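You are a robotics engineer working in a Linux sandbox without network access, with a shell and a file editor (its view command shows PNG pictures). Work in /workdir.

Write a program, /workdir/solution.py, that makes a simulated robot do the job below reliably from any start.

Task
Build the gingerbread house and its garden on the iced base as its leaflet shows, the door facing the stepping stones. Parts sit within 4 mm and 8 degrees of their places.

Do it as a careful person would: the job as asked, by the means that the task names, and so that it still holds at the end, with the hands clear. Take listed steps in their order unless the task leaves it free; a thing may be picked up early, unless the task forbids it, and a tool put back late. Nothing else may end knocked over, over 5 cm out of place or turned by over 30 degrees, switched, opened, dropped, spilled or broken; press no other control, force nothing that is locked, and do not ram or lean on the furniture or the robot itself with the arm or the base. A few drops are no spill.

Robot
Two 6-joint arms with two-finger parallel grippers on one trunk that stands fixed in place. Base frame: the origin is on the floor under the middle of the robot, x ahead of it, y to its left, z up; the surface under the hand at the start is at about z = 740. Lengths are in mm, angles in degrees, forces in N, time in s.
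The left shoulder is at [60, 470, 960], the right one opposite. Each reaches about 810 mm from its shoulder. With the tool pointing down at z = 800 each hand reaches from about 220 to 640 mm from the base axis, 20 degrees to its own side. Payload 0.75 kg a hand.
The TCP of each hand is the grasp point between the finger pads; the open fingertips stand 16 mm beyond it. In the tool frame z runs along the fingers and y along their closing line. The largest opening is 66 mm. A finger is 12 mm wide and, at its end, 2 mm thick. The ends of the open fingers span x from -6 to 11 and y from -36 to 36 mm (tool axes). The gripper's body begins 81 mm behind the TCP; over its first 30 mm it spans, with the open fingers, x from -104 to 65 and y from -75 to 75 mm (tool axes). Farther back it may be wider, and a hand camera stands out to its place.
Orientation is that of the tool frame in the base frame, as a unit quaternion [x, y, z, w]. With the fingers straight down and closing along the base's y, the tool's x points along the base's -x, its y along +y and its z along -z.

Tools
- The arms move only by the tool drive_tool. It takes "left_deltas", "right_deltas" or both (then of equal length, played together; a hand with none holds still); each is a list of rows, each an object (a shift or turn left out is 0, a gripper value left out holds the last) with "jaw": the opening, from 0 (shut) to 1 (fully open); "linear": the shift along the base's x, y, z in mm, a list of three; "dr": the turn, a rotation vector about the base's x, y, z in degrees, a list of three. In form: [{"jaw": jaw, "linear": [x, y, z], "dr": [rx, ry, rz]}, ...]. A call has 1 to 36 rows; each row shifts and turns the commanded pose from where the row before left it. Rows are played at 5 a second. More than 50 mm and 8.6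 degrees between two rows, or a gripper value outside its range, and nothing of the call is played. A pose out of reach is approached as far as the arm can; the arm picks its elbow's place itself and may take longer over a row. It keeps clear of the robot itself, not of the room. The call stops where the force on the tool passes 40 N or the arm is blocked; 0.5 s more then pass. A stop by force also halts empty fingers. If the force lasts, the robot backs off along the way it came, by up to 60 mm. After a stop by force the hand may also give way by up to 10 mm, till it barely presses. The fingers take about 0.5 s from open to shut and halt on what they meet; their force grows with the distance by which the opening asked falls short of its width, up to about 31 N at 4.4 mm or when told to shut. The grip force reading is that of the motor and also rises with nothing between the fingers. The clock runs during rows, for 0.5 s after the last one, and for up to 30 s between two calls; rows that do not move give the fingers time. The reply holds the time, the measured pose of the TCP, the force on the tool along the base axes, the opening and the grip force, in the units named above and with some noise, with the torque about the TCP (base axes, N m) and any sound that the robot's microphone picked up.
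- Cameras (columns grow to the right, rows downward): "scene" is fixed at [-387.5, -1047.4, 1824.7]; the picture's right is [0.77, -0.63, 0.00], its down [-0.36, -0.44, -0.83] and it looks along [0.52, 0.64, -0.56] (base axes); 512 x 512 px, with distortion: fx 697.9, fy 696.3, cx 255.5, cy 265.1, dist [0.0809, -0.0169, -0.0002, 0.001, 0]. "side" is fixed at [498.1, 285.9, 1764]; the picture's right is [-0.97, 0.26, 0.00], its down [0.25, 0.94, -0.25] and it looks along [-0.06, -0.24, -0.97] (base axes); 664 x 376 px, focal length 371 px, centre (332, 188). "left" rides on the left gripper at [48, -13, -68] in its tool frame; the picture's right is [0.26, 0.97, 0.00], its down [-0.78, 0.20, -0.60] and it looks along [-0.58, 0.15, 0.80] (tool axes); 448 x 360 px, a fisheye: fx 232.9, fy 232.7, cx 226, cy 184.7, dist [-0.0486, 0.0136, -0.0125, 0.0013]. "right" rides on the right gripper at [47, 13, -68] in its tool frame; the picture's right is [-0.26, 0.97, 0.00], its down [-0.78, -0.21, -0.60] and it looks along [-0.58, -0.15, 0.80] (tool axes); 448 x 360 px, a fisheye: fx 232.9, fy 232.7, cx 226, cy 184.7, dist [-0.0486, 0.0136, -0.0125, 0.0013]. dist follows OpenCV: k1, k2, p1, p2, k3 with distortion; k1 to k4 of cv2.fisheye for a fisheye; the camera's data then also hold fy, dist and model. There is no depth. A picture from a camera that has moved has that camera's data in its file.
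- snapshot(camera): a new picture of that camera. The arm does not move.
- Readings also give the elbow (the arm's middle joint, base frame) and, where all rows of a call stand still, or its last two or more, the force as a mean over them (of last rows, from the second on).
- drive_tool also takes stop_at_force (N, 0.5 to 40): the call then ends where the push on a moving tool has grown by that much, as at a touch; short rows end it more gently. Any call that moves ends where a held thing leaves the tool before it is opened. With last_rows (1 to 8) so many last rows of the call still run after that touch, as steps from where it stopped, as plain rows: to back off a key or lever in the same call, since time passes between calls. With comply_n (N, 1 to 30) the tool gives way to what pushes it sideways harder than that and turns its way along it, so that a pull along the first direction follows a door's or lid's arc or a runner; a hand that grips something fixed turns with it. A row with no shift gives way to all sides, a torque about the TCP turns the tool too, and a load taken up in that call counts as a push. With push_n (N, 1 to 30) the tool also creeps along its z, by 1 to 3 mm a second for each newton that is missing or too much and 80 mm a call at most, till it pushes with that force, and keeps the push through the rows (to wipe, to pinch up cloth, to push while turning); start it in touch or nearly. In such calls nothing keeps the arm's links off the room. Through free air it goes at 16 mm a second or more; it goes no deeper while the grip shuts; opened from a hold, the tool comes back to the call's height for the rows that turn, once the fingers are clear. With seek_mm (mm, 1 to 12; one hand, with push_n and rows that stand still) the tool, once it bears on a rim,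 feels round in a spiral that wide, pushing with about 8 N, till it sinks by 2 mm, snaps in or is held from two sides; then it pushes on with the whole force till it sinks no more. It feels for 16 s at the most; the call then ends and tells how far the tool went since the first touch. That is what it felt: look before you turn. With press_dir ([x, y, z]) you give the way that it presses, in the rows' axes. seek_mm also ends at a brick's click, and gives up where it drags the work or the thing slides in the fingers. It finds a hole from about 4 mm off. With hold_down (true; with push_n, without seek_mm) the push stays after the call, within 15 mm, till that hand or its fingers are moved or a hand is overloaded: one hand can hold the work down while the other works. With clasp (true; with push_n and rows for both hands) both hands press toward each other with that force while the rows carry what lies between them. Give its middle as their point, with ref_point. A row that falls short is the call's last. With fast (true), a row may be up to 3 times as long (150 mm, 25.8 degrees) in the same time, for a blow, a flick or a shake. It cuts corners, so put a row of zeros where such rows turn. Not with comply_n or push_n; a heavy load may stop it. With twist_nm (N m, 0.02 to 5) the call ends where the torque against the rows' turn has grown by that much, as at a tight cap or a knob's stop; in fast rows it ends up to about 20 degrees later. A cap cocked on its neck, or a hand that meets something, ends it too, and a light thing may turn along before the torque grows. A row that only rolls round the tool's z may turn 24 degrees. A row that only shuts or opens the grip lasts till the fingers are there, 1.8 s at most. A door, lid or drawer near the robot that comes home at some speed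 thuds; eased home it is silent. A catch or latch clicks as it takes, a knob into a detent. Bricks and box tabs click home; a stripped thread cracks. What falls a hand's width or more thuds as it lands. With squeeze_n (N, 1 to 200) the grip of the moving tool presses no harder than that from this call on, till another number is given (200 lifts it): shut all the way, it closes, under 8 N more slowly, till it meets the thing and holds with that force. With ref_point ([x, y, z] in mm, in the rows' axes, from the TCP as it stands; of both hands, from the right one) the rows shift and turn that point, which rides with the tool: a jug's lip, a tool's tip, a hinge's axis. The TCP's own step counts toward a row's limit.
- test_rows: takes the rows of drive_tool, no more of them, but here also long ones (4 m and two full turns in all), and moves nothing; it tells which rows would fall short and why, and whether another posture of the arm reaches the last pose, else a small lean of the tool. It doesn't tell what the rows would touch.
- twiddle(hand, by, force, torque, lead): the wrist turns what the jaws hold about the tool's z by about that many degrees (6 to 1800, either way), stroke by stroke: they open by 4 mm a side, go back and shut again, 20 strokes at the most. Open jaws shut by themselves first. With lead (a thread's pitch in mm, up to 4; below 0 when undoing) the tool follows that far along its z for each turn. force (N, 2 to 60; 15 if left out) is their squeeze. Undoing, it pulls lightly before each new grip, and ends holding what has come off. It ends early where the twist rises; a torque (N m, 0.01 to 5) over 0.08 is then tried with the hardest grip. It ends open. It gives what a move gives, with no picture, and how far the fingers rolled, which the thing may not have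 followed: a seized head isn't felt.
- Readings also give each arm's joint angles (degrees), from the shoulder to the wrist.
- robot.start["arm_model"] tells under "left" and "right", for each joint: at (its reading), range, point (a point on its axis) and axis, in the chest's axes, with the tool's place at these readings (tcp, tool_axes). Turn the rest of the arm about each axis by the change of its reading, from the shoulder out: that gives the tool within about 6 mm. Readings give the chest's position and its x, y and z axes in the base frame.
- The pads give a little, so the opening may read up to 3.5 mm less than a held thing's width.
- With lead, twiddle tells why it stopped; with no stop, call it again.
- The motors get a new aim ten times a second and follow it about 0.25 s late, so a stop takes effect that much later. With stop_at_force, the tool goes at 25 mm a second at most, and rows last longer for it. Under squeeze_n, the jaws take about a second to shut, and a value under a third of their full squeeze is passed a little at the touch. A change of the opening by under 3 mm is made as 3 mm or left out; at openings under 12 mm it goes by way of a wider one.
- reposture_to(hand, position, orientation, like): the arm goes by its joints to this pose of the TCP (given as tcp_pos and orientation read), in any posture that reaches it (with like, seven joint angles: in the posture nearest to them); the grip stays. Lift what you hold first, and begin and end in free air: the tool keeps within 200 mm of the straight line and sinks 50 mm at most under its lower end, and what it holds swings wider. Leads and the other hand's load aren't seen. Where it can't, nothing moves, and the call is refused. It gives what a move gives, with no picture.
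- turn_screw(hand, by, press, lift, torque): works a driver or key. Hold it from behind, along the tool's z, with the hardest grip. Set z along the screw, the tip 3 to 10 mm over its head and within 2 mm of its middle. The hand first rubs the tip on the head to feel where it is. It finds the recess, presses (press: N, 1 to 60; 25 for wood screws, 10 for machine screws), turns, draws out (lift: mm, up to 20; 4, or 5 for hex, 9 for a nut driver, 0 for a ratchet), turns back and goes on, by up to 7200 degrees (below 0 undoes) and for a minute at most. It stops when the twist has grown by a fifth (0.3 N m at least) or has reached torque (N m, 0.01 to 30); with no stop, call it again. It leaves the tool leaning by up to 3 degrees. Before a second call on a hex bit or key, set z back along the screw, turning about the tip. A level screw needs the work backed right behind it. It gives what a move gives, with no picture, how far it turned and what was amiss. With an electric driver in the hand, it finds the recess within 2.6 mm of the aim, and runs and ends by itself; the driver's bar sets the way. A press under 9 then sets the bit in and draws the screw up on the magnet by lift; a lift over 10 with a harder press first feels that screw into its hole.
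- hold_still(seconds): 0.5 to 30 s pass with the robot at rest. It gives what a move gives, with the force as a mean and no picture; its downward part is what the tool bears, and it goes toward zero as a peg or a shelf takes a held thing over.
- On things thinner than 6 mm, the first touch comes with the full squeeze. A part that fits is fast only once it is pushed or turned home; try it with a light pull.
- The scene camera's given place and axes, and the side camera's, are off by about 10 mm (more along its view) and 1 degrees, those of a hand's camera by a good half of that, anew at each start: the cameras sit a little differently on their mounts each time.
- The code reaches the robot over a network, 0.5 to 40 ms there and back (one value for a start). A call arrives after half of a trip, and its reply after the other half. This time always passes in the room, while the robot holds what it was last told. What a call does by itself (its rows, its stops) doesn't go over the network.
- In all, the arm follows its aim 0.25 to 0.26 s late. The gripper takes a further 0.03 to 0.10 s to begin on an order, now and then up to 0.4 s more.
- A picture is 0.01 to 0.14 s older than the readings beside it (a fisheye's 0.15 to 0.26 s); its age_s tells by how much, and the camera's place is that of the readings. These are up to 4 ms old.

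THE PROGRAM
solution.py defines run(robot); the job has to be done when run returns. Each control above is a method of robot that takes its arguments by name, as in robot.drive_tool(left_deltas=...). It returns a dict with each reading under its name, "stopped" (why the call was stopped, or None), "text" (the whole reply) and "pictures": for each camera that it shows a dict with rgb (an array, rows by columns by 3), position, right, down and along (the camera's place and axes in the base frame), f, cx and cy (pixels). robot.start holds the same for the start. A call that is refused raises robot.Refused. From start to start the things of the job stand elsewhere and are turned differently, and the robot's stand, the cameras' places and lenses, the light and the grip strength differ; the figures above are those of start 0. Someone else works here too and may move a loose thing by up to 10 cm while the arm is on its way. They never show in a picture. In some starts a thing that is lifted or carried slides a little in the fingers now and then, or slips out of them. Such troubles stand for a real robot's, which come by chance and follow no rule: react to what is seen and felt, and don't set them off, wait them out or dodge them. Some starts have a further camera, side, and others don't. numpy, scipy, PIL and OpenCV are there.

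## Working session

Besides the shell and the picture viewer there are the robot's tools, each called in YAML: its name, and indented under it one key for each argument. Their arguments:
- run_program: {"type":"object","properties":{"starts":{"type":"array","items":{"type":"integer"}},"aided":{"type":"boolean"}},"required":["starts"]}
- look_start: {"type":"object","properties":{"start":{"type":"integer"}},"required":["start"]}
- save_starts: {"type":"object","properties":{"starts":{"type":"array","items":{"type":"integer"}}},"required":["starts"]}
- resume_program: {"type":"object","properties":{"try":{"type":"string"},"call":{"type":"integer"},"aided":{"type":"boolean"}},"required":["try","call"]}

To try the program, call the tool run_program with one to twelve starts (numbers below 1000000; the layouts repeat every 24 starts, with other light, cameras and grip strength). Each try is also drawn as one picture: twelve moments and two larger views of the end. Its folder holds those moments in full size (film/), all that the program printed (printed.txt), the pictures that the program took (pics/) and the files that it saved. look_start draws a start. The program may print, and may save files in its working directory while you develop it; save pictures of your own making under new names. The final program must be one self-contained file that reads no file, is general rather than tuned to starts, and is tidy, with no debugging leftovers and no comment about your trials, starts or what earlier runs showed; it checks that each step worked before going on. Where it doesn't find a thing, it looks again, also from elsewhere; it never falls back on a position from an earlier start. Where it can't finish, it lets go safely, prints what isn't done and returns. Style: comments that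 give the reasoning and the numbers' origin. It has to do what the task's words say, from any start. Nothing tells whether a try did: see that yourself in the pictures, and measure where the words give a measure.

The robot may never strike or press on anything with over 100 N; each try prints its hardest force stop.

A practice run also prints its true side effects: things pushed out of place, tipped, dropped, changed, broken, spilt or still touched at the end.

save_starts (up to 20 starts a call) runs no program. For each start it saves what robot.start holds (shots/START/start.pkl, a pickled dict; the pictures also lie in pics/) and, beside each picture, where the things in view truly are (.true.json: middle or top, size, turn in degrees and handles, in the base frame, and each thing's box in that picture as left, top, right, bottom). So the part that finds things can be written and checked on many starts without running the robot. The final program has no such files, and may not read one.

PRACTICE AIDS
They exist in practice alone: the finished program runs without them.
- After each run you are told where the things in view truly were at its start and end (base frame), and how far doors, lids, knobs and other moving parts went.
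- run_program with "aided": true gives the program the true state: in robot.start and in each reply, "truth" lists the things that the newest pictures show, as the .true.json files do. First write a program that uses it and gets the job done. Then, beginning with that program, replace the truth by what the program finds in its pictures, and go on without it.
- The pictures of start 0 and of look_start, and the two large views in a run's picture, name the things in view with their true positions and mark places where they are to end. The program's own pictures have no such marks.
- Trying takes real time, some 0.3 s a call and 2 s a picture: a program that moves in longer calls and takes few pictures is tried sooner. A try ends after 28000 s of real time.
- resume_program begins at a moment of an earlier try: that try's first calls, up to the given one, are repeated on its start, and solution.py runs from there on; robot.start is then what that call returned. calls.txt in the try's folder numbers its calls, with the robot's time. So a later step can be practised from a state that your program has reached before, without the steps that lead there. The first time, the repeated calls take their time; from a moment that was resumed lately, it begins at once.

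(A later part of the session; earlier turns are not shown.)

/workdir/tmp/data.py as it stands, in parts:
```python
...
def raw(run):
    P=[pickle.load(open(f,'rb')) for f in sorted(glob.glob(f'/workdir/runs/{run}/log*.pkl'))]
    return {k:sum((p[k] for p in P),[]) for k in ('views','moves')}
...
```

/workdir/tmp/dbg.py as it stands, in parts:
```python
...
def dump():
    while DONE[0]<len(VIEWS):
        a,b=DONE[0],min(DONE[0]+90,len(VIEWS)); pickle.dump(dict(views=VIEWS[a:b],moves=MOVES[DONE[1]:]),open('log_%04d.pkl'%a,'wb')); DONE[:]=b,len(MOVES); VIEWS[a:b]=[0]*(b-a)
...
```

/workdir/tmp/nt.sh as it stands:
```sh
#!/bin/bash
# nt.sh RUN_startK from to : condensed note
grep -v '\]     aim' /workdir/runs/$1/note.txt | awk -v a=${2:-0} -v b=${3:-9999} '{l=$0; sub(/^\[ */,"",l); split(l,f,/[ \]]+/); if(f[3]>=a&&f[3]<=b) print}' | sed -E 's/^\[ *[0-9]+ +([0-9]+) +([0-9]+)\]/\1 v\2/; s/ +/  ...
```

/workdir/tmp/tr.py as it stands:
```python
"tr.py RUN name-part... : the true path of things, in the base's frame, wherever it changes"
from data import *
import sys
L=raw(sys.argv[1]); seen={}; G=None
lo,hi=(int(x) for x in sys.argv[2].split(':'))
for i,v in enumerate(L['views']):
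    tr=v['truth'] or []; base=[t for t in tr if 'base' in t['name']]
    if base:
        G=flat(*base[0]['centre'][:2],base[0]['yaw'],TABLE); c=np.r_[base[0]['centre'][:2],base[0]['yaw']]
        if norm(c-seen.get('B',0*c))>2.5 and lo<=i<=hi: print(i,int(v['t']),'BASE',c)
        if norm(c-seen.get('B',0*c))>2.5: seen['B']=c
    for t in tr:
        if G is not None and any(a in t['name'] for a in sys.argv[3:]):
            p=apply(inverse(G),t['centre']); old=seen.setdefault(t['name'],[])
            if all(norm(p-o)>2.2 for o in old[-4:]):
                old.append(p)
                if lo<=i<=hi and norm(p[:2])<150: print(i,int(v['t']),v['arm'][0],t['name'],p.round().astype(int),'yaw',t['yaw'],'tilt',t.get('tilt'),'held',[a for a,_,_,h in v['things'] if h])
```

```bash
cd /workdir/tmp && W=160 bash nt.sh 036_start140 0 9999 | grep -n -i -E "fence|TROUBLE|UNSEATED|STOP" | tail -60; echo; W=160 bash nt.sh 036_start135 0 9999 | grep -n -i -E "TROUBLE|UNSEATED|STOP|pick|hand_over|lower fence"| tail -40
```

```text
80:725 v119 verify UNSEATED roof [286 30 835]m0.90 n463 [0 3.8 -0.2 -0.1 0.6 0.8]
221:1531 v279 inspect fence [384 223 765]m0.77 n74 [-0.7 -0 0.1 4.2 0.2 0.6]
225:1549 v281 pick True fence [382 223 788] left tilt 2 gap 5.0 slack 40
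228:1568 v284 lower fence left tilt 4 slack 14
233:1594 v292 verify SEATED fence [258 -81 768]m0.78 n122 [0.5 -0.9 0.3 -0.5 0.2 0.2]
234:1601 v293 inspect fence [379 289 765]m0.82 n74 [-1.6 1.6 -0.1 -2.3 0.4 0]
238:1620 v295 pick True fence [381 288 790] left tilt 30 gap 5.0 slack 34
242:1655 v297 hand_over TROUBLE the fence was missed [('hand_over', 2314), ('close_on', 2216)]
246:1740 v311 verify SEATED fence [258 -82 768]m0.68 n164 [0.4 0 0.1 1 0.1 -0.2]
267:1810 v318 STOP stopped in row 1 (right hand): the held thing left the tool; the commanded pose is now the measured one
268:1811 v318 hand_over TROUBLE the left arm did not get there: stopped in row 1 (right hand): the held thing left the tool; the commanded pose is now the measured 
273:1902 v332 verify SEATED fence [258 -81 768]m0.82 n167 [0.7 -0.6 0.2 -0.3 -0 0.1]
293:1956 v341 inspect fence [387 157 765]m0.41 n76 [-1.2 1.4 0.5 -2.9 0.2 0.5]
297:1978 v343 pick True fence [388 157 790] left tilt 50 gap 4.7 slack 18
304:2028 v348 lower fence right tilt 13 slack 21
310:2048 v354 lower fence right tilt 9 slack 22
316:2075 v362 verify SEATED fence [383 -88 768]m0.69 n121 [0.1 -0.1 -0 -0.2 -0 -0.2]
317:2090 v364 inspect TROUBLE the fence is no longer where it was [('inspect', 2606)]
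322:2168 v378 verify SEATED fence [258 -81 768]m0.80 n181 [0.4 -0.2 0.3 0.4 0.3 -0.1]
323:2168 v378 verify SEATED fence [383 -88 768]m0.73 n203 [-0 -0.3 0.1 -0.6 0.1 -0]
342:2214 v385 inspect fence [468 171 765]m0.42 n134 [-0.8 0 0 0 0 -0]
343:2224 v386 pick False fence [468 171 765] left tilt 50 gap 32.0 slack 27
344:2235 v388 inspect fence [467 170 767]m0.44 n130 [-1.8 -0.1 0.1 -0.2 -0.1 -0]
347:2256 v389 pick TROUBLE the fence was missed [('pick', 2247), ('close_on', 2216)]
352:2331 v403 verify SEATED fence [258 -82 768]m0.88 n208 [0.5 -0.4 0.1 -0.3 0.1 -0.4]
353:2331 v403 verify SEATED fence [383 -89 768]m0.79 n227 [0.1 0.1 0.1 0.3 -0.3 0.2]
374:2408 v414 inspect fence [386 159 767]m0.44 n133 [0 -0 0 -0 -0 0]
375:2417 v415 pick False fence [386 159 767] left tilt 50 gap 32.0 slack 16
376:2428 v417 inspect fence [386 158 767]m0.41 n134 [-0 0 -0 0 -0 -0]
379:2450 v418 pick TROUBLE the fence was missed [('pick', 2247), ('close_on', 2216)]
384:2530 v432 verify SEATED fence [258 -81 768]m0.85 n146 [0.4 0.2 0.3 1.6 0.1 -0.3]
385:2530 v432 verify SEATED fence [383 -88 768]m0.75 n190 [-0.4 -0.9 0.2 -1.8 -0.1 0.3]
403:2569 v438 inspect TROUBLE the fence is no longer where it was [('inspect', 2606)]

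96:836 v131 pick True candy stick [473 -329 786] right tilt 1 gap 8.0 slack 39
106:902 v142 pick True footed tree [391 260 803] left tilt 1 gap 4.4 slack 41
139:1024 v170 pick True footed tree [442 173 805] left tilt 0 gap 4.8 slack 33
151:1097 v184 pick True pointed tree [436 261 811] left tilt 21 gap 4.4 slack 29
152:1110 v185 sight_base TROUBLE the base is no longer where it was [('sight_base', 2366)]
184:1277 v215 pick True pointed tree [402 167 810] left tilt 20 gap 4.4 slack 27
201:1371 v237 pick True stem [630 -235 780] right tilt 15 gap 17.6 slack 14
212:1443 v249 pick True lollipop [290 -262 771] right tilt 15 gap 20.8 slack 43
219:1518 v253 pick True lollipop [258 -161 764] left tilt 24 gap 20.8 slack 13
232:1593 v267 pick True lollipop [213 -343 770] right tilt 47 gap 20.8 slack 35
259:1746 v300 pick True lollipop [534 -390 769] right tilt 47 gap 20.8 slack 29
287:1898 v335 pick True cap [428 -396 792] right tilt 0 gap 27.2 slack 37
298:1966 v347 pick True fence [364 145 789] left tilt 3 gap 4.8 slack 39
302:1983 v350 lower fence left tilt 1 slack 8
305:1996 v354 lower fence left tilt 6 slack 14
308:2008 v358 lower fence left tilt 6 slack 15
312:2027 v364 lower fence left tilt 2 slack 4
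315:2040 v368 lower fence left tilt 6 slack 14
318:2055 v372 lower fence left tilt 6 slack 15
321:2068 v376 lower fence left tilt 6 slack 15
325:2086 v382 lower fence left tilt 2 slack 6
329:2107 v388 lower fence left tilt 3 slack 4
332:2120 v392 lower fence left tilt 7 slack 15
335:2133 v396 lower fence left tilt 7 slack 15
338:2146 v400 lower fence left tilt 7 slack 14
340:2159 v402 step TROUBLE the fence does not go in [('step', 2743), ('build_in', 2708), ('seat', 2474)]
345:2256 v418 verify UNSEATED lollipop [361 36 775]m0.22 n180 [0 -0 -0 -0.8 -1.8 -1.8]
373:2413 v436 hand_over [288 154 919]
377:2445 v438 hand_over [260 -146 896]
381:2462 v441 lower fence left tilt 3 slack 3
385:2480 v447 lower fence left tilt 3 slack 5
388:2496 v451 lower fence left tilt 6 slack 15
396:2548 v459 hand_over [380 -196 919]
400:2589 v461 hand_over [337 -159 968]
404:2608 v464 lower fence left tilt 0 slack 9
408:2628 v470 lower fence left tilt 1 slack 8
417:2676 v481 pick True fence [356 210 790] left tilt 1 gap 4.8 slack 40
420:2695 v484 lower fence left tilt 3 slack 33
429:2749 v495 pick True fence [349 277 790] left tilt 2 gap 5.2 slack 34
433:2764 v498 lower fence left tilt 1 slack 38
```

```bash
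cd /workdir/tmp && W=170 bash nt.sh 036_start140 292 345 | grep -v "verify SEATED"; python3 sv.py 036_start140 z2.5 295 296 297 315 316 317 318 319 341; echo; W=150 bash nt.sh 036_start135 346 404 | grep -v sight_base;  python3 tr.py 036_start135 340:480 fence lolli | cut -c1-80
```

```text
1601 v293 inspect fence [379 289 765]m0.82 n74 [-1.6 1.6 -0.1 -2.3 0.4 0]
1607 v294 pregrasp m0.35 n50 [-1.1 -0 0 0.6 0 0.3]
1617 v294 closed 5.0/6 force 25.3 [0.2 0.3 0.4 0 0 -0.2]
1620 v295 gauge v1 try0 m0.64 n47 [0.5 0.3 -0.7 -2.1 1.4 -1.5] 
1620 v295 pick True fence [381 288 790] left tilt 30 gap 5.0 slack 34
1636 v297 gauge v2 try0 m0.63 n124 [1.8 -0.4 -1.1 -0.8 -1 0.1] 
1640 v297 pregrasp m0.63 n124 [1.8 -0.4 -1.1 -0.8 -1 0.1]
1655 v297 closed 27.0/11 force 0.0 [1.9 -2.8 -42.8 -0.3 1.4 0.5]
1655 v297 hand_over TROUBLE the fence was missed [('hand_over', 2314), ('close_on', 2216)]
1713 v307 follow base [358 -5 749]m0.92 n516 [-0.2 -0.7 -0 -0 -0 -0.1]
1713 v307 follow rack [507 231 748]m0.98 n1182 [-1.7 -0.1 -0.9 -0 0 0.5]
1713 v307 follow block [371 -301 750]m0.05 n1409 [-0.9 -1.1 0 0 -0 -1.4]
1775 v316 review done
1775 v316 take_stock missing []
1790 v318 gauge v2 try0 m0.61 n122 [-1.9 0 0.7 -0.2 -0.6 -0.4] 
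1794 v318 pregrasp m0.60 n123 [-1.9 0 0.7 -0.3 -0.5 -0.4]
1808 v318 closed 10.8/11 force 25.4 [4.3 1.1 -3.5 0.6 -0.4 -0.1]
1810 v318 STOP stopped in row 1 (right hand): the held thing left the tool; the commanded pose is now the measured one
1811 v318 hand_over TROUBLE the left arm did not get there: stopped in row 1 (right hand): the held thing left the tool; the commanded pose is now the measured one [('han
1811 v318 REFUSED reposture_to it found no way there; nothing moved
1870 v328 follow base [358 -6 749]m0.84 n568 [-0.5 -0.2 0.3 -0 -0 -0.1]
1870 v328 follow rack [507 231 748]m0.93 n1385 [-1.1 -0.1 0.4 0 -0 0.3]
1870 v328 follow block [371 -301 750]m0.02 n710 [-1.5 0.6 0 -0 0 -2.2]
1917 v334 sight_base m0.56 n39 [-0.3 0 -0] | m0.57 n38 [0 -0.1 -0.1]
1925 v335 sight_base m0.65 n37 [0.4 0.7 -0] | m0.60 n40 [0 -0 -0]
1925 v335 review done
1949 v340 take_stock missing []
1956 v341 inspect fence [387 157 765]m0.41 n76 [-1.2 1.4 0.5 -2.9 0.2 0.5]
1965 v342 pregrasp m0.60 n39 [-3.1 0.2 1.4 -0.4 0.3 2.3]
1974 v342 closed 4.7/6 force 24.9 [0.4 0.5 -0.2 0.1 0 -0]
1978 v343 gauge v1 try2 m0.59 n22 [-6.7 0.5 8.6 -2.7 -3.5 -1] 
1978 v343 pick True fence [388 157 790] left tilt 50 gap 4.7 slack 18
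1988 v345 gauge v2 try0 m0.50 n114 [-0.3 0.3 -1.6 0.6 3.9 0.1] 
1995 v345 pregrasp m0.38 n111 [-1.7 -0.5 2.1 -0.4 0.1 0]
2004 v345 closed 5.0/6 force 24.7 [-0.4 -0.8 0 0.3 -0.1 -0.1]
2009 v345 hand_over [316 136 923]

1954 v346 pregrasp m0.39 n49 [0.1 1.6 0.2 -2.6 0 -1.2]
1963 v346 closed 4.8/6 force 32.0 [-0.1 0.4 0.7 0.1 0.1 -0.4]
1966 v347 gauge v1 try0 m0.68 n23 [1.1 -0 -3 1.2 0.1 -0.3] 
1966 v347 pick True fence [364 145 789] left tilt 3 gap 4.8 slack 39
1972 v348 gauge v1 try0 m0.80 n23 [-0.6 0.1 0.7 -0.6 -0.1 -0.2] 
1983 v350 gauge v2 try0 m0.76 n78 [-1.6 0.5 0.8 -0 3.2 0.1] 
1983 v350 lower fence left tilt 1 slack 8
1991 v352 gauge v2 try0 m0.65 n67 [-0 0.8 0.1 0.3 1.4 -0.2] AT [-1.8 -0.7 8.7 -0.3 10.4 0.4]
1996 v354 gauge v2 try0 m0.76 n79 [0.4 0.5 -0.2 0.2 -1.1 0.1] 
1996 v354 lower fence left tilt 6 slack 14
2004 v356 gauge v2 try0 m0.61 n67 [-0.5 0.4 0.5 -0.3 0.4 -0.2] AT [-1.7 0.2 9.3 0.5 9.6 0.3]
2008 v358 gauge v2 try0 m0.78 n79 [0.1 0.5 -0.3 -0 -0.4 0] 
2008 v358 lower fence left tilt 6 slack 15
2016 v360 gauge v2 try0 m0.62 n67 [-0.2 0.8 0.5 -0.5 -1 -0] AT [-1.4 -0.4 7.7 0.4 8.1 0.2]
2022 v362 gauge v2 try0 m0.80 n71 [0.2 0.5 0.2 -0.2 0 0.1] AT [-0.8 2.2 9.5 0.2 0.4 -0.1]
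2027 v364 gauge v2 try0 m0.81 n81 [-0 0.5 -0.8 0.1 1.1 0.1] 
2027 v364 lower fence left tilt 2 slack 4
2035 v366 gauge v2 try0 m0.61 n68 [-0.5 0.9 0.3 -0.6 -0 -0.2] AT [-2 -0 9 0.7 9.2 0.1]
2040 v368 gauge v2 try0 m0.72 n81 [0.6 0.6 -0.2 0 -0.2 -0.1] 
2040 v368 lower fence left tilt 6 slack 14
2050 v370 gauge v2 try0 m0.57 n65 [-0.3 0.6 0.3 -0.3 0.4 -0.2] AT [-1 0.1 8.7 0.3 9.7 0.1]
2055 v372 gauge v2 try0 m0.71 n80 [0.3 0.6 -0.2 -0.1 -0.7 0] 
2055 v372 lower fence left tilt 6 slack 15
2063 v374 gauge v2 try0 m0.72 n63 [-0.3 0.6 0.1 -0.4 0.3 -0.2] AT [-1.4 0.3 7.5 0.2 9.3 0.5]
2068 v376 gauge v2 try0 m0.67 n83 [0.3 0.6 -0 -0.2 -0.5 -0.1] 
2068 v376 lower fence left tilt 6 slack 15
2075 v378 gauge v2 try0 m0.70 n66 [-0.2 0.6 -0.1 -0.3 -0.2 -0.1] AT [-2.7 0.2 8.4 0.2 9.2 0.1]
2081 v380 gauge v2 try0 m0.67 n69 [0.2 0.6 0.2 -0.5 1.1 -0.2] AT [0.5 -0.3 8.7 0.3 1.5 -0]
2086 v382 gauge v2 try0 m0.74 n92 [0.1 0.5 -0.2 0 -0.5 0.3] 
2086 v382 lower fence left tilt 2 slack 6
2096 v384 gauge v2 try1 m0.66 n70 [-0.8 0.6 0.3 -0.1 0.6 -0.2] AT [-2.8 0.7 10.1 0.4 9.6 0.3]
2102 v386 gauge v2 try0 m0.75 n69 [0.9 0.4 -0.8 0.2 -0.2 -0] AT [-0 1.3 8.8 0 0.3 -0.3]
2107 v388 gauge v2 try0 m0.80 n83 [-0.5 0.5 0.4 0 -0.3 0.2] 
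2107 v388 lower fence left tilt 3 slack 4
2116 v390 gauge v2 try0 m0.61 n71 [0.5 1.1 0.2 0.1 -0.1 -0.1] AT [-2.2 -0.7 11.5 0.1 9 0.4]
2120 v392 gauge v2 try0 m0.74 n80 [-0.5 0.6 -0.1 -0.1 -0 -0.1] 
2120 v392 lower fence left tilt 7 slack 15
2128 v394 gauge v2 try0 m0.57 n66 [-0.7 1.2 0.3 0.1 1.5 -0.2] AT [-2.3 -0.4 9.6 -0.2 10.8 0.3]
2133 v396 gauge v2 try0 m0.69 n83 [0.7 0.7 -0 -0 -1.3 -0] 
2133 v396 lower fence left tilt 7 slack 15
2141 v398 gauge v2 try0 m0.72 n71 [0.2 0.5 -0.1 -0.1 -1.8 -0] AT [-4.1 2.1 12.8 0.5 7.7 -0.2]
2146 v400 gauge v2 try0 m0.76 n80 [-0.1 0.6 0 0.2 0.9 0] 
2146 v400 lower fence left tilt 7 slack 14
2156 v402 gauge v2 try0 m0.64 n73 [0.1 0.8 -0.6 -0.4 -2 0] AT [-2 -1.1 11.9 0.6 7.4 -0.4]
2159 v402 step TROUBLE the fence does not go in [('step', 2743), ('build_in', 2708), ('seat', 2474)]
347 1972 l chocolate fence [-84 -91 184] yaw 174.0 tilt 3 held ['fence']
348 1981 l chocolate fence [-94 -80  47] yaw 173.0 tilt 4 held ['fence']
350 1989 l chocolate fence [-94 -81  37] yaw 174.0 tilt 9 held ['fence']
358 2015 l chocolate fence [-95 -81  35] yaw 174.0 tilt 9 held ['fence']
360 2021 l chocolate fence [-97 -79  38] yaw 174.0 tilt 1 held ['fence']
362 2026 l chocolate fence [-97 -78  50] yaw 174.0 tilt 1 held ['fence']
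364 2034 l chocolate fence [-95 -81  37] yaw 174.0 tilt 9 held ['fence']
366 2039 l chocolate fence [-96 -79  49] yaw 174.0 tilt 9 held ['fence']
374 2066 l chocolate fence [-97 -80  51] yaw 174.0 tilt 10 held ['fence']
376 2074 l chocolate fence [-96 -80  36] yaw 174.0 tilt 10 held ['fence']
380 2085 l chocolate fence [-96 -80  57] yaw 174.0 tilt 2 held ['fence']
384 2101 l lollipop [  2 -50  36] yaw 80.0 tilt 5 held ['fence']
386 2105 l chocolate fence [-96 -79  49] yaw 174.0 tilt 0 held ['fence']
388 2115 l chocolate fence [-95 -81  39] yaw 174.0 tilt 9 held ['fence']
394 2132 l chocolate fence [-94 -80  50] yaw 174.0 tilt 10 held ['fence']
396 2139 l chocolate fence [-97 -79  41] yaw 173.0 tilt 9 held ['fence']
398 2144 l chocolate fence [-97 -79  48] yaw 174.0 tilt 9 held ['fence']
400 2154 l chocolate fence [-96 -82  40] yaw 173.0 tilt 7 held ['fence']
438 2452 l chocolate fence [-86 -90 188] yaw 174.0 tilt 4 held ['fence']
439 2461 l chocolate fence [-96 -79  52] yaw 173.0 tilt 1 held ['fence']
441 2468 l chocolate fence [-95 -80  37] yaw 174.0 tilt 10 held ['fence']
443 2474 l chocolate fence [-95 -81  30] yaw 174.0 tilt 1 held ['fence']
445 2479 l chocolate fence [-94 -81  49] yaw 174.0 tilt 1 held ['fence']
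447 2490 l chocolate fence [-93 -81  35] yaw 174.0 tilt 9 held ['fence']
451 2503 l chocolate fence [-95 -80  37] yaw 174.0 tilt 9 held ['fence']
455 2513 l chocolate fence [-96 -79  45] yaw 173.0 tilt 1 held ['fence']
461 2599 l chocolate fence [-86 -89 189] yaw 174.0 tilt 0 held ['fence']
462 2607 l chocolate fence [-96 -79  57] yaw 174.0 tilt 0 held ['fence']
464 2617 l chocolate fence [-94 -81  36] yaw 174.0 tilt 9 held ['fence']
468 2627 l chocolate fence [-96 -80  49] yaw 173.0 tilt 1 held ['fence']
472 2640 l chocolate fence [-94 -80  34] yaw 174.0 tilt 1 held ['fence']
474 2644 l chocolate fence [-95 -80  29] yaw 174.0 tilt 1 held ['fence']
```

View /workdir/tmp/a.png

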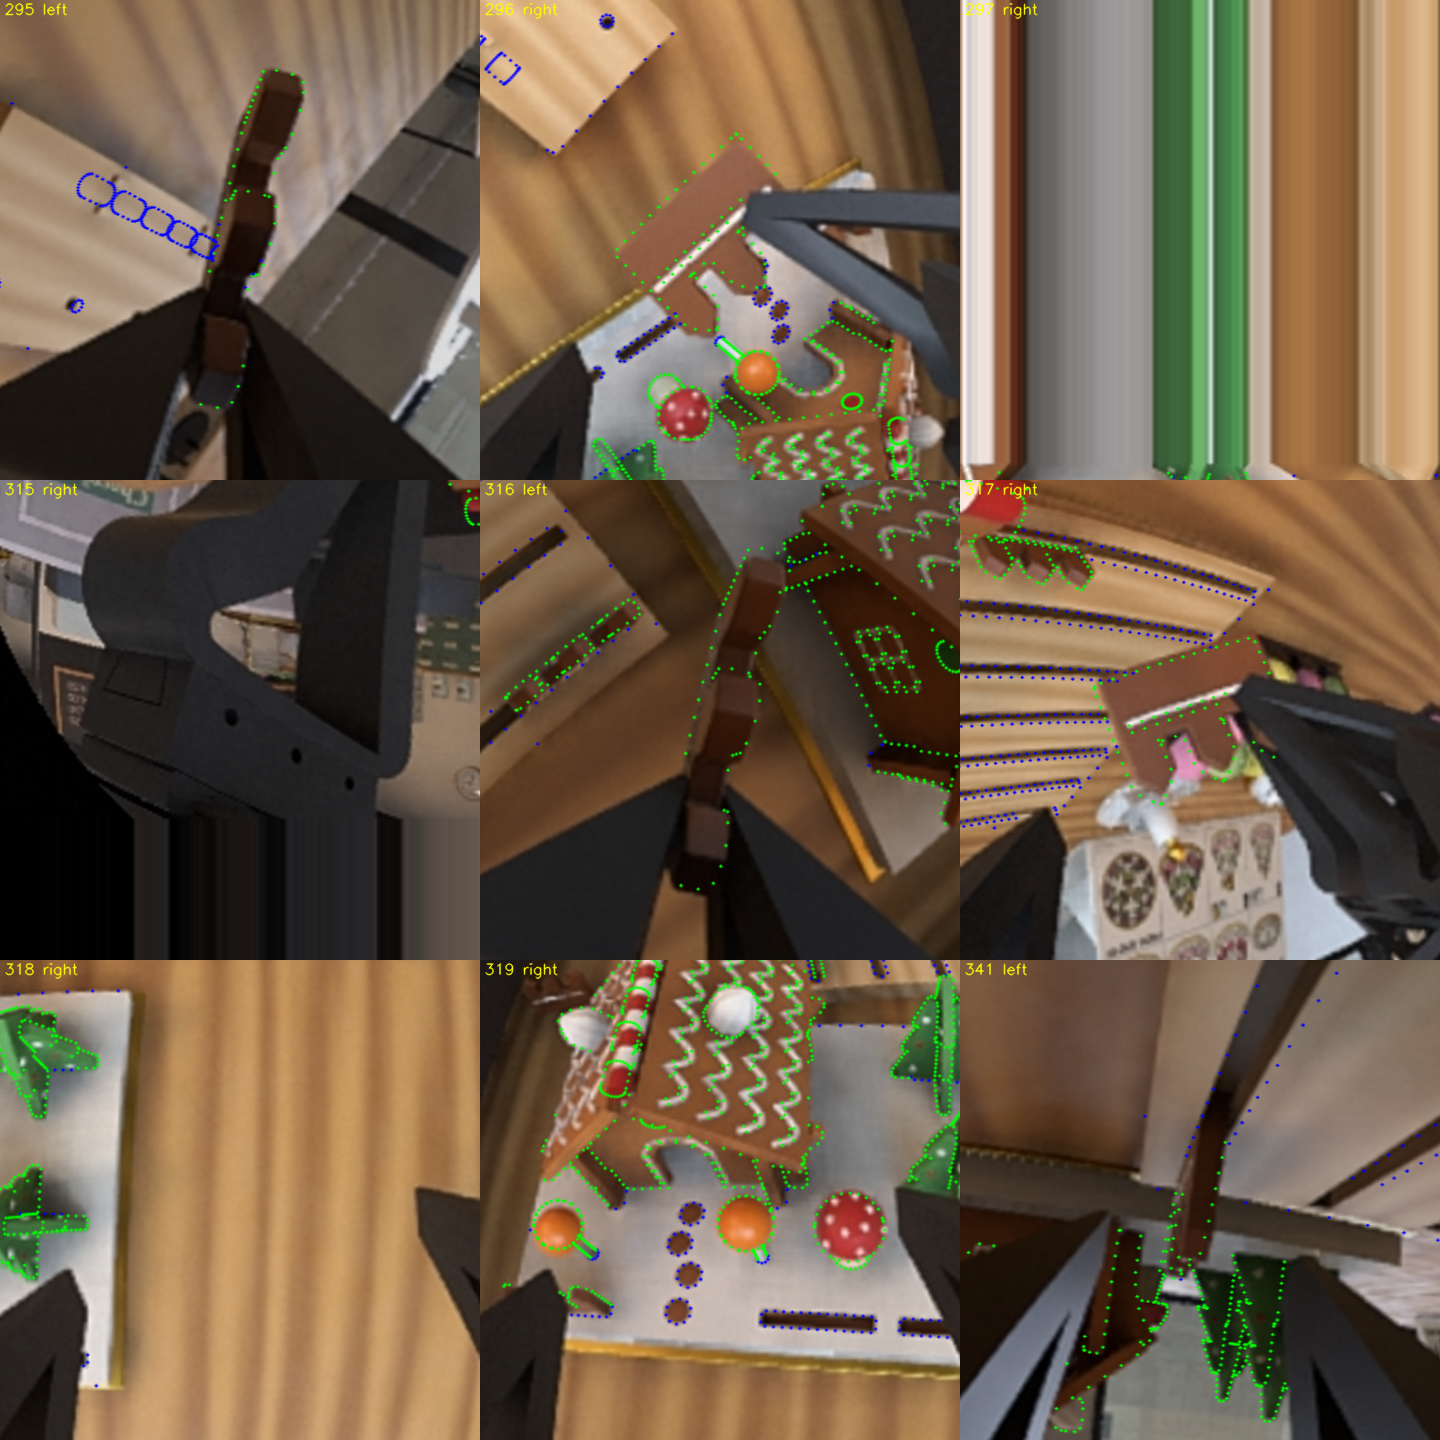

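```bash
cd /workdir/tmp && cat > fc.py <<'E'
"collect views that show a seated fence (by truth), with the view pose corrected by the base"
from sv import *
import glob,os
out=[]
for run in sorted(os.path.basename(os.path.dirname(f)) for f in glob.glob('../runs/03[36]_*/note.txt')):
    L=raw(run); n=0
    for i,d in enumerate(L['views']):
        th=d['things']
        if not any(k=='fence' and (s or h) for k,p,s,h in th): continue
        tr=d['truth'] or []
        out.append((run,i,d))
    print(run,len(out),flush=True)
pickle.dump(out,open('FV.pkl','wb'))
E
python3 fc.py; ls -la FV.pkl; sed -n 1,140p ../src/k_plan.py
```

```text
033_start112 0
033_start115 0
033_start116 0
033_start117 0
033_start118 0
033_start120 0
033_start121 0
033_start123 0
036_start134 74
036_start135 240
036_start136 313
036_start137 366
036_start138 434
036_start139 563
036_start140 722
036_start141 794
036_start142 838
036_start143 916
-rw-r--r-- 1 agent agent 235872840 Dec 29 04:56 FV.pkl


# ---------------------------------------------------------------------------------------------
# Planning: which hand takes a part and how, and where the holders must stand for that
# ---------------------------------------------------------------------------------------------
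# Costs are in rough units of risk; an endless cost means that it cannot be done.

BACK = 42.0   # the hand comes and goes along its fingers from this far
HAND_OVER, RELAY = 6.0, 9.0
# The heights over its seat at which a part can catch on something: the rim of a slot or hole,
# the walls' top and the ends of the two notches, the footed tree's tips and the end of its slit,
# the stem's pin. A roof and the candy stick are just laid on.
GATES = {kind: [SLOT_DEPTH] for kind in RESTS}
GATES.update({'window gable': [51, 27.7, 23], 'door gable': [51, 27.7, 23],
              'pointed tree': [58, 29], 'stem': [HOLE_DEPTH], 'lollipop': [HOLE_DEPTH, 10],
              'cap': [8], 'roof': [], 'candy stick': []})
ENTRY = {kind: max(gates, default=5) for kind, gates in GATES.items()}
FOOT = {'wall': 54, 'footed tree': 15, 'fence': 25}   # half the length that goes into a slot
# What rests on a part of each kind.
BEARS = {'wall': ('window gable', 'door gable'), 'window gable': ('roof',), 'door gable': ('roof',),
         'roof': ('candy stick',), 'footed tree': ('pointed tree',), 'stem': ('cap',)}


def entry_tilt(kind):
    """The tilt that lifts one end of a plate's foot 8 mm over the other; 0 if it has no foot."""
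    return np.degrees(np.arcsin(4 / FOOT.get(kind, np.inf)))


def strain(arm, tools, rise=25.0, flattest=65.0):
    """The cost of working at tool poses, by how near the joints come to their limits."""
    costs = np.full(tools.shape[:-2], np.inf)
    steep = angle_between(tools[..., :3, 2], -Z) < flattest   # or the wrist would touch the table
    tools = tools[steep]
    slack = np.min([arm.slack(poses) for poses in
                    (tools, tools @ shift(z=-BACK), raised(tools, rise))], axis=0)
    # Within a few degrees of a limit, a joint's order cannot lead it by its sag and friction.
    near = 7 * np.exp(-np.abs(slack) / 12) + 6 * np.exp(-np.abs(slack) / 3)
    costs[steep] = np.where(slack > 0, near + 2 + 2 * tools[:, 2, 2], np.inf)
    return costs


def crowding(tools, widths, things, clearance=gap_to, least=0.3):
    """The cost of working at tool poses, by how near the slightly opened hand comes to things.

    Fingertips may all but touch what a part lies on. Farther back the hand is less well known
    and swings wider, so it keeps up to 8 mm more, also on its way in and out.
    """
    body = np.vstack([BODY + [0, 0, -back, 8] for back in (0, 25, 50)])
    fingers = hand_balls(widths + 7)[..., :-len(BODY), :]
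    fingers[..., 3] += np.clip(0.14 * (TIP_Z - 12 - fingers[..., 2]), 0, 7)
    balls = np.concatenate([carried(tools, fingers), carried(tools, body)], -2)
    gaps = clearance(balls, things) if len(tools) else np.zeros(0)
    return np.where(gaps > least, 4 * np.exp(-gaps / 2.5), np.inf)


def laying_costs(kind):
    """For each grasp: nothing if the part can be laid on the table with it, else a high cost."""
    def unable(rest):
        tools = GRASPS[kind].around(rest)
        lowest = carried(tools, hand_balls(GRASPS[kind].widths[:, None] + 7)) @ [0, 0, 1, -1]
        return ~((tools[..., 2, 2] < -0.62) & (lowest.min(-1) > -0.5)).any(1)

    costs = 30.0 * unable(RESTS[kind][0]) + unseen(kind, inverse(GRASPS[kind].tools), 0.25).clip(0, 8)
    # A stem may have to be stood up before it can be taken from above, as a narrow seat needs.
    return costs + 12 * unable(RESTS[kind][-1]) * (kind == 'stem')


LAYING = {kind: laying_costs(kind) for kind in RESTS}


def best_pass(held, width, grasps, costs, able=True):
    """The cheapest grasp for the other hand that keeps clear of a hand at `held` on the part."""
    tools = grasps.around(shift())
    able = able & (angle_between(tools[..., :3, 2], held[:3, 2]) > 55)
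    costs = np.where(able, costs[:, None], np.inf)
    giver = carried(held, hand_balls(width + 16))
    giver[-len(BODY):, 3] += 8
    order = np.argsort(costs, axis=None)[:min(np.isfinite(costs).sum(), 600)]
    for batch in np.array_split(order, len(order) // 40 + 1) if len(order) else []:
        rows, columns = np.unravel_index(batch, costs.shape)
        takers = carried(tools[rows, columns], hand_balls(grasps.widths[rows] + 16))
        gaps = ball_gaps(takers, giver)
        total = np.where(gaps > 3.5, costs[rows, columns] + 4 * np.exp(-gaps / 5), np.inf)
        for best in np.argsort(total)[:np.isfinite(total).sum()]:
            tool = tools[rows[best], columns[best]]
            backed = np.array([takers[best] - BACK * tool[:, 2], takers[best] + BACK * held[:, 2]])
            if ball_gaps(backed, giver).min() > 14:   # the gap opens as either hand backs off
                return total[best], tool, grasps.widths[rows[best]]
    return np.inf, None, None


def swept(holder, step):
    """Points on a holder's rim all along a shift."""
    x, y = SOLIDS[holder.kind][0].size[:2]
    rim = along(np.array([(x, -y), (x, y), (-x, y), (-x, -y), (x, -y)]), 12)[0]
    rim = np.vstack([rim, np.transpose(grid((-x, x), (-y, y)))])
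    rim = apply(holder.pose, np.insert(rim, 2, 3, axis=1))
    return rim + np.linspace(0, 1, int(norm(step) / 12) + 2)[:, None, None] * step


class Planner(Surveyor):
    def __init__(self, robot):
        super().__init__(robot)
        self.seatings = self.ways_to_seat()

    @staticmethod
    def ways_to_seat():
        """For each part of the leaflet: its grasps, in the base's frame, that the rest leaves free."""
        built, seatings = [Thing('base', shift())], []
        for kind, seat in PARTS:
            grasps = GRASPS[kind]
            tools = grasps.around(seat)
            rows, columns = np.nonzero(tools[..., 2, 2] < -0.55)
            costs = crowding(tools[rows, columns], grasps.widths[rows], built) + grasps.costs[rows]
            costs += unseen(kind, inverse(grasps.tools[rows]), 0.25)
            keep = np.flatnonzero(costs < costs.min() + 4)
            keep = np.random.default_rng(0).permutation(keep)[:220]   # a sample tells enough
            seatings.append((rows[keep], tools[rows, columns][keep], costs[keep]))
            built.append(Thing(kind, seat))
        return seatings

    def built(self):
        """The parts that are built in, in the leaflet's order."""
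        return sorted((thing for thing in self.things if thing.seat is not None),
                      key=lambda thing: [kind for kind, _ in PARTS].index(thing.kind))

    def empty(self, seat):
        return all(norm((seat - thing.seat)[:3, 3]) > 1 for thing in self.built())

    def todo(self):
        return [(kind, seat) for kind, seat in PARTS if self.empty(seat)]

    def loose(self, kind):
        return [thing for thing in self.standing() if thing.kind == kind and thing.seat is None]

    def effort(self, arm, tools, widths, but, rise=25.0, held=False):
        """The cost for an arm to work at tool poses among all standing things but one.

        A part that is held already may have slid, and is allowed more than a plan is: if the
        fingertips land first, it drops the last 2 mm.
```

```bash
cd /workdir/tmp && sed -n 140,275p ../src/k_plan.py; cat ../src/j_grasps.py
```

```text
        fingertips land first, it drops the last 2 mm.
        """
        costs = strain(arm, tools, rise, 73.0 if held else 64.0)
        able = np.isfinite(costs)
        if able.any():
            forearms = carried(arm.links(arm.solve(tools[able]))[2], FOREARM_BALLS)
            costs[able] += np.where(self.clearance(forearms, self.standing(but)) > 10, 0, np.inf)
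            costs[able] += crowding(tools[able], np.broadcast_to(widths, able.shape)[able],
                                    self.standing(but), self.clearance, -2.0 if held else 0.3)
        return costs

    def offers(self, arm, kind, pose, but=None, rise=25.0, extra=0.0):
        """The costs, by grasp and symmetry, for an arm to hold a part at a pose."""
        grasps = GRASPS[kind]
        costs = np.outer(grasps.costs + extra, np.ones(len(SYMMETRY[kind])))
        rows = np.isfinite(costs[:, 0])
        costs[rows] += self.effort(arm, grasps.around(pose)[rows], grasps.widths[rows, None], but,
                                   rise)
        return costs

    def seat_costs(self, kind, seat):
        """For each arm, the cost of seating a part with each grasp, and of tilting it for that."""
        pose, extra = self.base.pose @ seat, unseen(kind, inverse(GRASPS[kind].tools), 0.25)
        costs = {}
        for arm in self.arms:
            offers = self.offers(arm, kind, pose, None, ENTRY[kind] + 25, extra)
            if kind in FOOT:
                able = np.where(np.isfinite(offers).any(1), -GRASPS[kind].costs, np.inf)
                tilted = raised(pose, 9) @ turn(1, entry_tilt(kind) * np.array([-1, 1]))
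                offers += 0.5 * np.min([self.offers(arm, kind, each, None, 16, able).clip(0, 12)
                                        for each in tilted], axis=0)
            costs[arm] = offers.min(1)
        return costs

    def plan_pick(self, things, seat_costs):
        """The cheapest way to get one of these parts on its way: (thing, arm, grasp, width)."""
        best = (np.inf, None)
        for thing, arm in itertools.product(things, self.arms):
            grasps, costs = GRASPS[thing.kind], self.offers(arm, thing.kind, thing.pose, thing)
            tools = grasps.around(shift())[np.arange(len(costs)), costs.argmin(1)]
            costs, passed = costs.min(1), seat_costs[self.other(arm)]
            least = min(each.min() for each in seat_costs.values())
            totals = costs + np.minimum(seat_costs[arm], least + 25 + LAYING[thing.kind])
            for row in np.argsort(costs)[:160] if thing.kind in PLATES else []:
                if costs[row] + HAND_OVER + passed.min() >= min(totals.min(), best[0]):
                    break
                totals[row] = min(totals[row], costs[row] + HAND_OVER
                                  + best_pass(tools[row], grasps.widths[row], grasps, passed)[0])
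            totals += self.whim(len(totals))
            row = totals.argmin()
            if totals[row] < best[0]:
                best = totals[row], (thing, arm, tools[row], grasps.widths[row])
        return best[1]

    def plan_seating(self, arm, pose):
        """The cost of putting the load down at a pose, and the like pose that suits its hold best."""
        poses = pose @ SYMMETRY[arm.load.kind]
        tools = poses @ inverse(arm.hold)
        costs = self.effort(arm, tools, arm.width, None, ENTRY[arm.load.kind] + 15, True)
        if norm(pose[:3, 3] - arm.load.pose[:3, 3]) < 80:   # so near, it had best not turn much
            costs += angle_between(poses[:, :3, :2].sum(-1), arm.load.pose[:3, :2].sum(-1)) / 10
        return costs.min(), poses[costs.argmin()]

    def plan_entry(self, arm, pose):
        """The poses by which the load goes down into its seat: for each stage a list of them.

        A slot leaves 0.6 mm of play to each side, no more than the arm scatters. So a plate goes
        in with one corner first, which needs a true aim only across the slot. It then slides up
        to the slot's end and is set level, guided by the slot.
        """
        if arm.load.kind in FALL:   # if it or a finger bore on the roofs, it would prise them apart
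            poses = shift(z=span(-0.5, 3, 0.5)) @ pose
            room = gap_to(carried(poses @ inverse(arm.hold), hand_balls(arm.gap)), self.standing())
            return [[poses[np.argmax(room >= min(1.5, room[-1]))]]]
        foot = FOOT.get(arm.load.kind)
        stages = [[raised(pose, gate - 4)] for gate in GATES[arm.load.kind]]
        if foot:
            shares = np.array([0, 0.5, -0.5, 1, -1])
            corners, tilts = np.sign(shares) * foot, turn(1, shares * entry_tilt(arm.load.kind))
            inside, at_end = (stages[0][0] @ shift(corners + shares * gap) @ tilts @ shift(-corners)
                              for gap in (-2.5, 2))
            costs = self.effort(arm, inside @ inverse(arm.hold), arm.width, None, 16, True)
            best = np.argmin(costs - 6 * np.abs(shares))
            stages = [[inside[best]], [at_end[best], stages[0][0] @ shift(2 * shares[best])]]
        return stages + [[raised(pose, -2)]]

    def plan_pass(self, arm, seat_costs, taker_only=False):
        """The other hand's grasp on the load: one that seats it, or else lets it be passed back."""
        grasps, held, taker = GRASPS[arm.load.kind], inverse(arm.hold), self.other(arm)
        able = True
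        if taker_only:   # the load stays where it is
            tools = grasps.around(arm.load.pose) @ shift(z=[0, -BACK - 15])[:, None, None]
            able = (taker.slack(tools) > 0).all(0)
            able[able] = (self.room_to_meet(arm.balls(), taker.balls(taker.solve(tools[:, able]), 22))
                          > -10).all(0)
        _, tool, width = best_pass(held, arm.width, grasps, seat_costs[taker], able)
        costs = grasps.costs.copy()
        for _ in range(40 if tool is None else 0):
            _, tool, width = best_pass(held, arm.width, grasps, costs, able)
            if tool is None or best_pass(tool, width, grasps, seat_costs[arm])[1] is not None:
                break
            like = angle_between(grasps.around(shift())[..., :3, 2], tool[:3, 2]).min(1) < 5
            costs[like] = np.inf
        if tool is None:
            raise Trouble(f'the {arm.load.kind} cannot be passed on')
        return tool, width

    def room_to_meet(self, giving, taking):
        """What a taker's balls have to spare from the room, and either forearm from the other arm."""
        forearm = slice(-len(FOREARM_BALLS), None)
        return np.min([self.clearance(taking, self.standing()) - self.ROOMY - 5,
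                       ball_gaps(taking[..., forearm, :], giving) - self.ALOOF,
                       ball_gaps(taking, giving[forearm]) - self.ALOOF], axis=0)

    def plan_meeting(self, arm, grasp, width):
        """Where a hand holds its load out for the other's grasp: low, and not over the house."""
        taker = self.other(arm)
        x, y, z, bearing, tilt, roll = grid((270, 350, 430, 510), span(-180, 180, 90), (880, 940),
                                            span(15, 105, 30), (30, 50, 70, 90), span(0, 330, 30))
        gives = shift(x, y, z) @ aim(arm.sign * bearing, tilt, roll)
        takes = gives @ arm.hold @ grasp
        slack = np.min([each.slack(poses @ shift(z=-back)) for back in (0, BACK + 15)
                        for each, poses in ((arm, gives), (taker, takes))], axis=0)
        costs = 7 * np.exp(-slack / 12) + (z - 880) / 60
        costs += 3 * (self.base.distance(np.c_[x, y, 0 * z + TABLE + 9], 30) < 30)
        costs += np.abs(arm.solve(gives) - arm.q).max(1) / 90 + self.whim(len(gives))
        for i in np.argsort(np.where(slack > 3, costs, np.inf))[:min((slack > 3).sum(), 400)]:
            backs = shift(z=[0, -BACK - 15, -BACK - 40])
            giving = arm.balls(arm.solve(gives[i] @ backs), OPEN)
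            taking = taker.balls(taker.solve(takes[i] @ backs), OPEN)
            if (self.clearance(giving, self.standing()).min() > self.ROOMY + 5
                    and self.room_to_meet(giving[0], taking).min() > 0):
                return gives[i]
        raise Trouble('the hands have nowhere to meet')

    def free_places(self, thing, arm, takers=(), lane=None):


# ---------------------------------------------------------------------------------------------
# The ways to hold each kind
# ---------------------------------------------------------------------------------------------

# The turns that leave a part looking the same.
SPINS = turn(2, span(0, 345, 15))
SYMMETRY = {kind: turn(2, [0, 180]) for kind in PLATES}
SYMMETRY.update({'roof': shift()[None], 'lollipop': SPINS, 'stem': SPINS, 'cap': SPINS,
                 'candy stick': np.vstack([SPINS, SPINS @ turn(0, 180)])})


def unseen(kind, holds, margin=0.0):
    """An endless cost where a hold turns a lollipop's stick away from the hand's camera."""
    return np.where((kind == 'lollipop') & (holds[..., 0, 2] > 0.1 - margin), np.inf, 0)


def fingertips(past=0.0):
    """Turns a frame into a tool pose whose fingertips reach `past` beyond that frame's origin."""
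    return shift(-TIP_X, 0, np.asarray(past) - TIP_Z)


class Grasps:
    """Tool poses in a part's frame, with the part's width there and a cost for a poor hold.

    Each stands for all that its part's symmetry makes of it, as the hand cannot tell those apart.
    """

    def __init__(self, kind, *sets):
        tools, widths, costs = (np.concatenate(column) for column in zip(*sets))
        balls = carried(tools, hand_balls(widths + 6))
        free = (Thing(kind, shift()).distance(balls[..., :3], 20) - balls[..., 3]).min(-1) > 0.5
        self.kind, self.tools, self.widths, self.costs = kind, tools[free], widths[free], costs[free]

    def around(self, pose):
        """The tool poses at a part, by grasp and by symmetry."""
        return pose @ SYMMETRY[self.kind] @ self.tools[:, None]


def by_faces(solid):
    """A plate between the pads, from any side. Off its middle, a push turns it in the grip."""
    step = max(solid.size[0] / 4, 6.5)
    tilts = np.r_[span(-60, 60, 10), span(80, 280, 20)]
    x, z, tilt, roll = grid(step * np.arange(4), span(6, 2 * solid.size[2], 0.8 * step), tilts,
                            (0, 180))
    tools = shift(x, 0, z) @ aim(0, tilt, roll) @ fingertips()
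    across, back = grid((-4, 0, 4), (1, 5, 9, 13, 17))
    pad = apply(tools, np.c_[TIP_X + across, 0 * back, TIP_Z - back])
    inside = solid.planar(pad[..., 0], pad[..., 2]) < 0
    cover, root = inside.mean(1), apply(tools, [TIP_X, 0, TIP_Z - 30])
    keep = (cover > 0.55) & (inside[:, back < 6].mean(1) > 0.8)
    keep &= solid.planar(root[:, 0], root[:, 2]) > -3   # no deeper than the hand backs off
    costs = 4 * (1 - cover) + np.abs(pad[..., 0].mean(1)) / 12
    return tools[keep], np.full(keep.sum(), solid.thick), costs[keep]


def by_rim(solid):
    """A plate that has fallen flat, between two places on its rim that face each other."""
    points, normals = along(np.vstack([solid.outline, solid.outline[:1]]), 6)
    i, j = np.nonzero(norm(points[:, None] - points) > 0)
    line = points[i] - points[j]
    slant = np.maximum(angle_between(line, normals[i]), angle_between(-line, normals[j]))
    middle = (points[i] + points[j]) / 2
    costs = 6 + slant / 6 + norm(middle - solid.centre[::2]) / 10
    good = np.flatnonzero((slant < 24) & (norm(line) < OPEN - 5) & (middle[:, 0] >= 0)
                          & (solid.planar(*middle.T) < -2))
    pick, tilt = grid(good[np.argsort(costs[good])[:40]], (-30, -15, 0, 15, 30))
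    past = solid.thick / 2 - 1 - TIP_HALF * np.abs(np.sin(np.radians(tilt)))
    frames = shift(middle[pick, 0], 0, middle[pick, 1]) @ turn(0, 90)
    tools = frames @ aim(heading(line[pick]) - 90, tilt) @ fingertips(past)
    return (np.vstack([tools, tools @ shift(2 * TIP_X) @ turn(2, 180)]),
            np.tile(norm(line[pick]), 2), np.tile(costs[pick], 2))


def about_axis(width, heights, pasts, tilts, bearings=(0,), rolls=(0, 180), axis=(0, 0, 0)):
    """A round part, at these heights on its axis. The farther past that, the safer the hold."""
    height, past, bearing, tilt, roll = grid(heights, pasts, bearings, tilts, rolls)
    tools = shift(*axis[:2], height) @ aim(bearing, tilt, roll) @ fingertips(past)
    return tools, np.full(len(tools), width), 0.4 * (max(pasts) - past) + 0.02 * np.abs(height)


GRASPS = {kind: Grasps(kind, by_faces(SOLIDS[kind][0]), by_rim(SOLIDS[kind][0])) for kind in PLATES}
GRASPS.update({kind: Grasps(kind, about_axis(*how)) for kind, how in {
    'roof': (19.0, [17], [2, 5], [0, 10, 20, *span(30, 54, 4)], span(0, 345, 15), (0, 180), KNOB),
    'candy stick': (9.0, [0, -22], [1, 2.5, 4], span(40, 140, 10)),
    'lollipop': (23.0, [0], [2, 4], [*span(0, 60, 5), *span(70, 150, 10)], [0], span(0, 345, 15)),
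    'stem': (18.0, [19, 24], [3, 6], span(0, 130, 5)),
    'cap': (28.5, [5.5], [2, 3, 4], [*span(0, 50, 5), *span(130, 180, 10)])}.items()})
```

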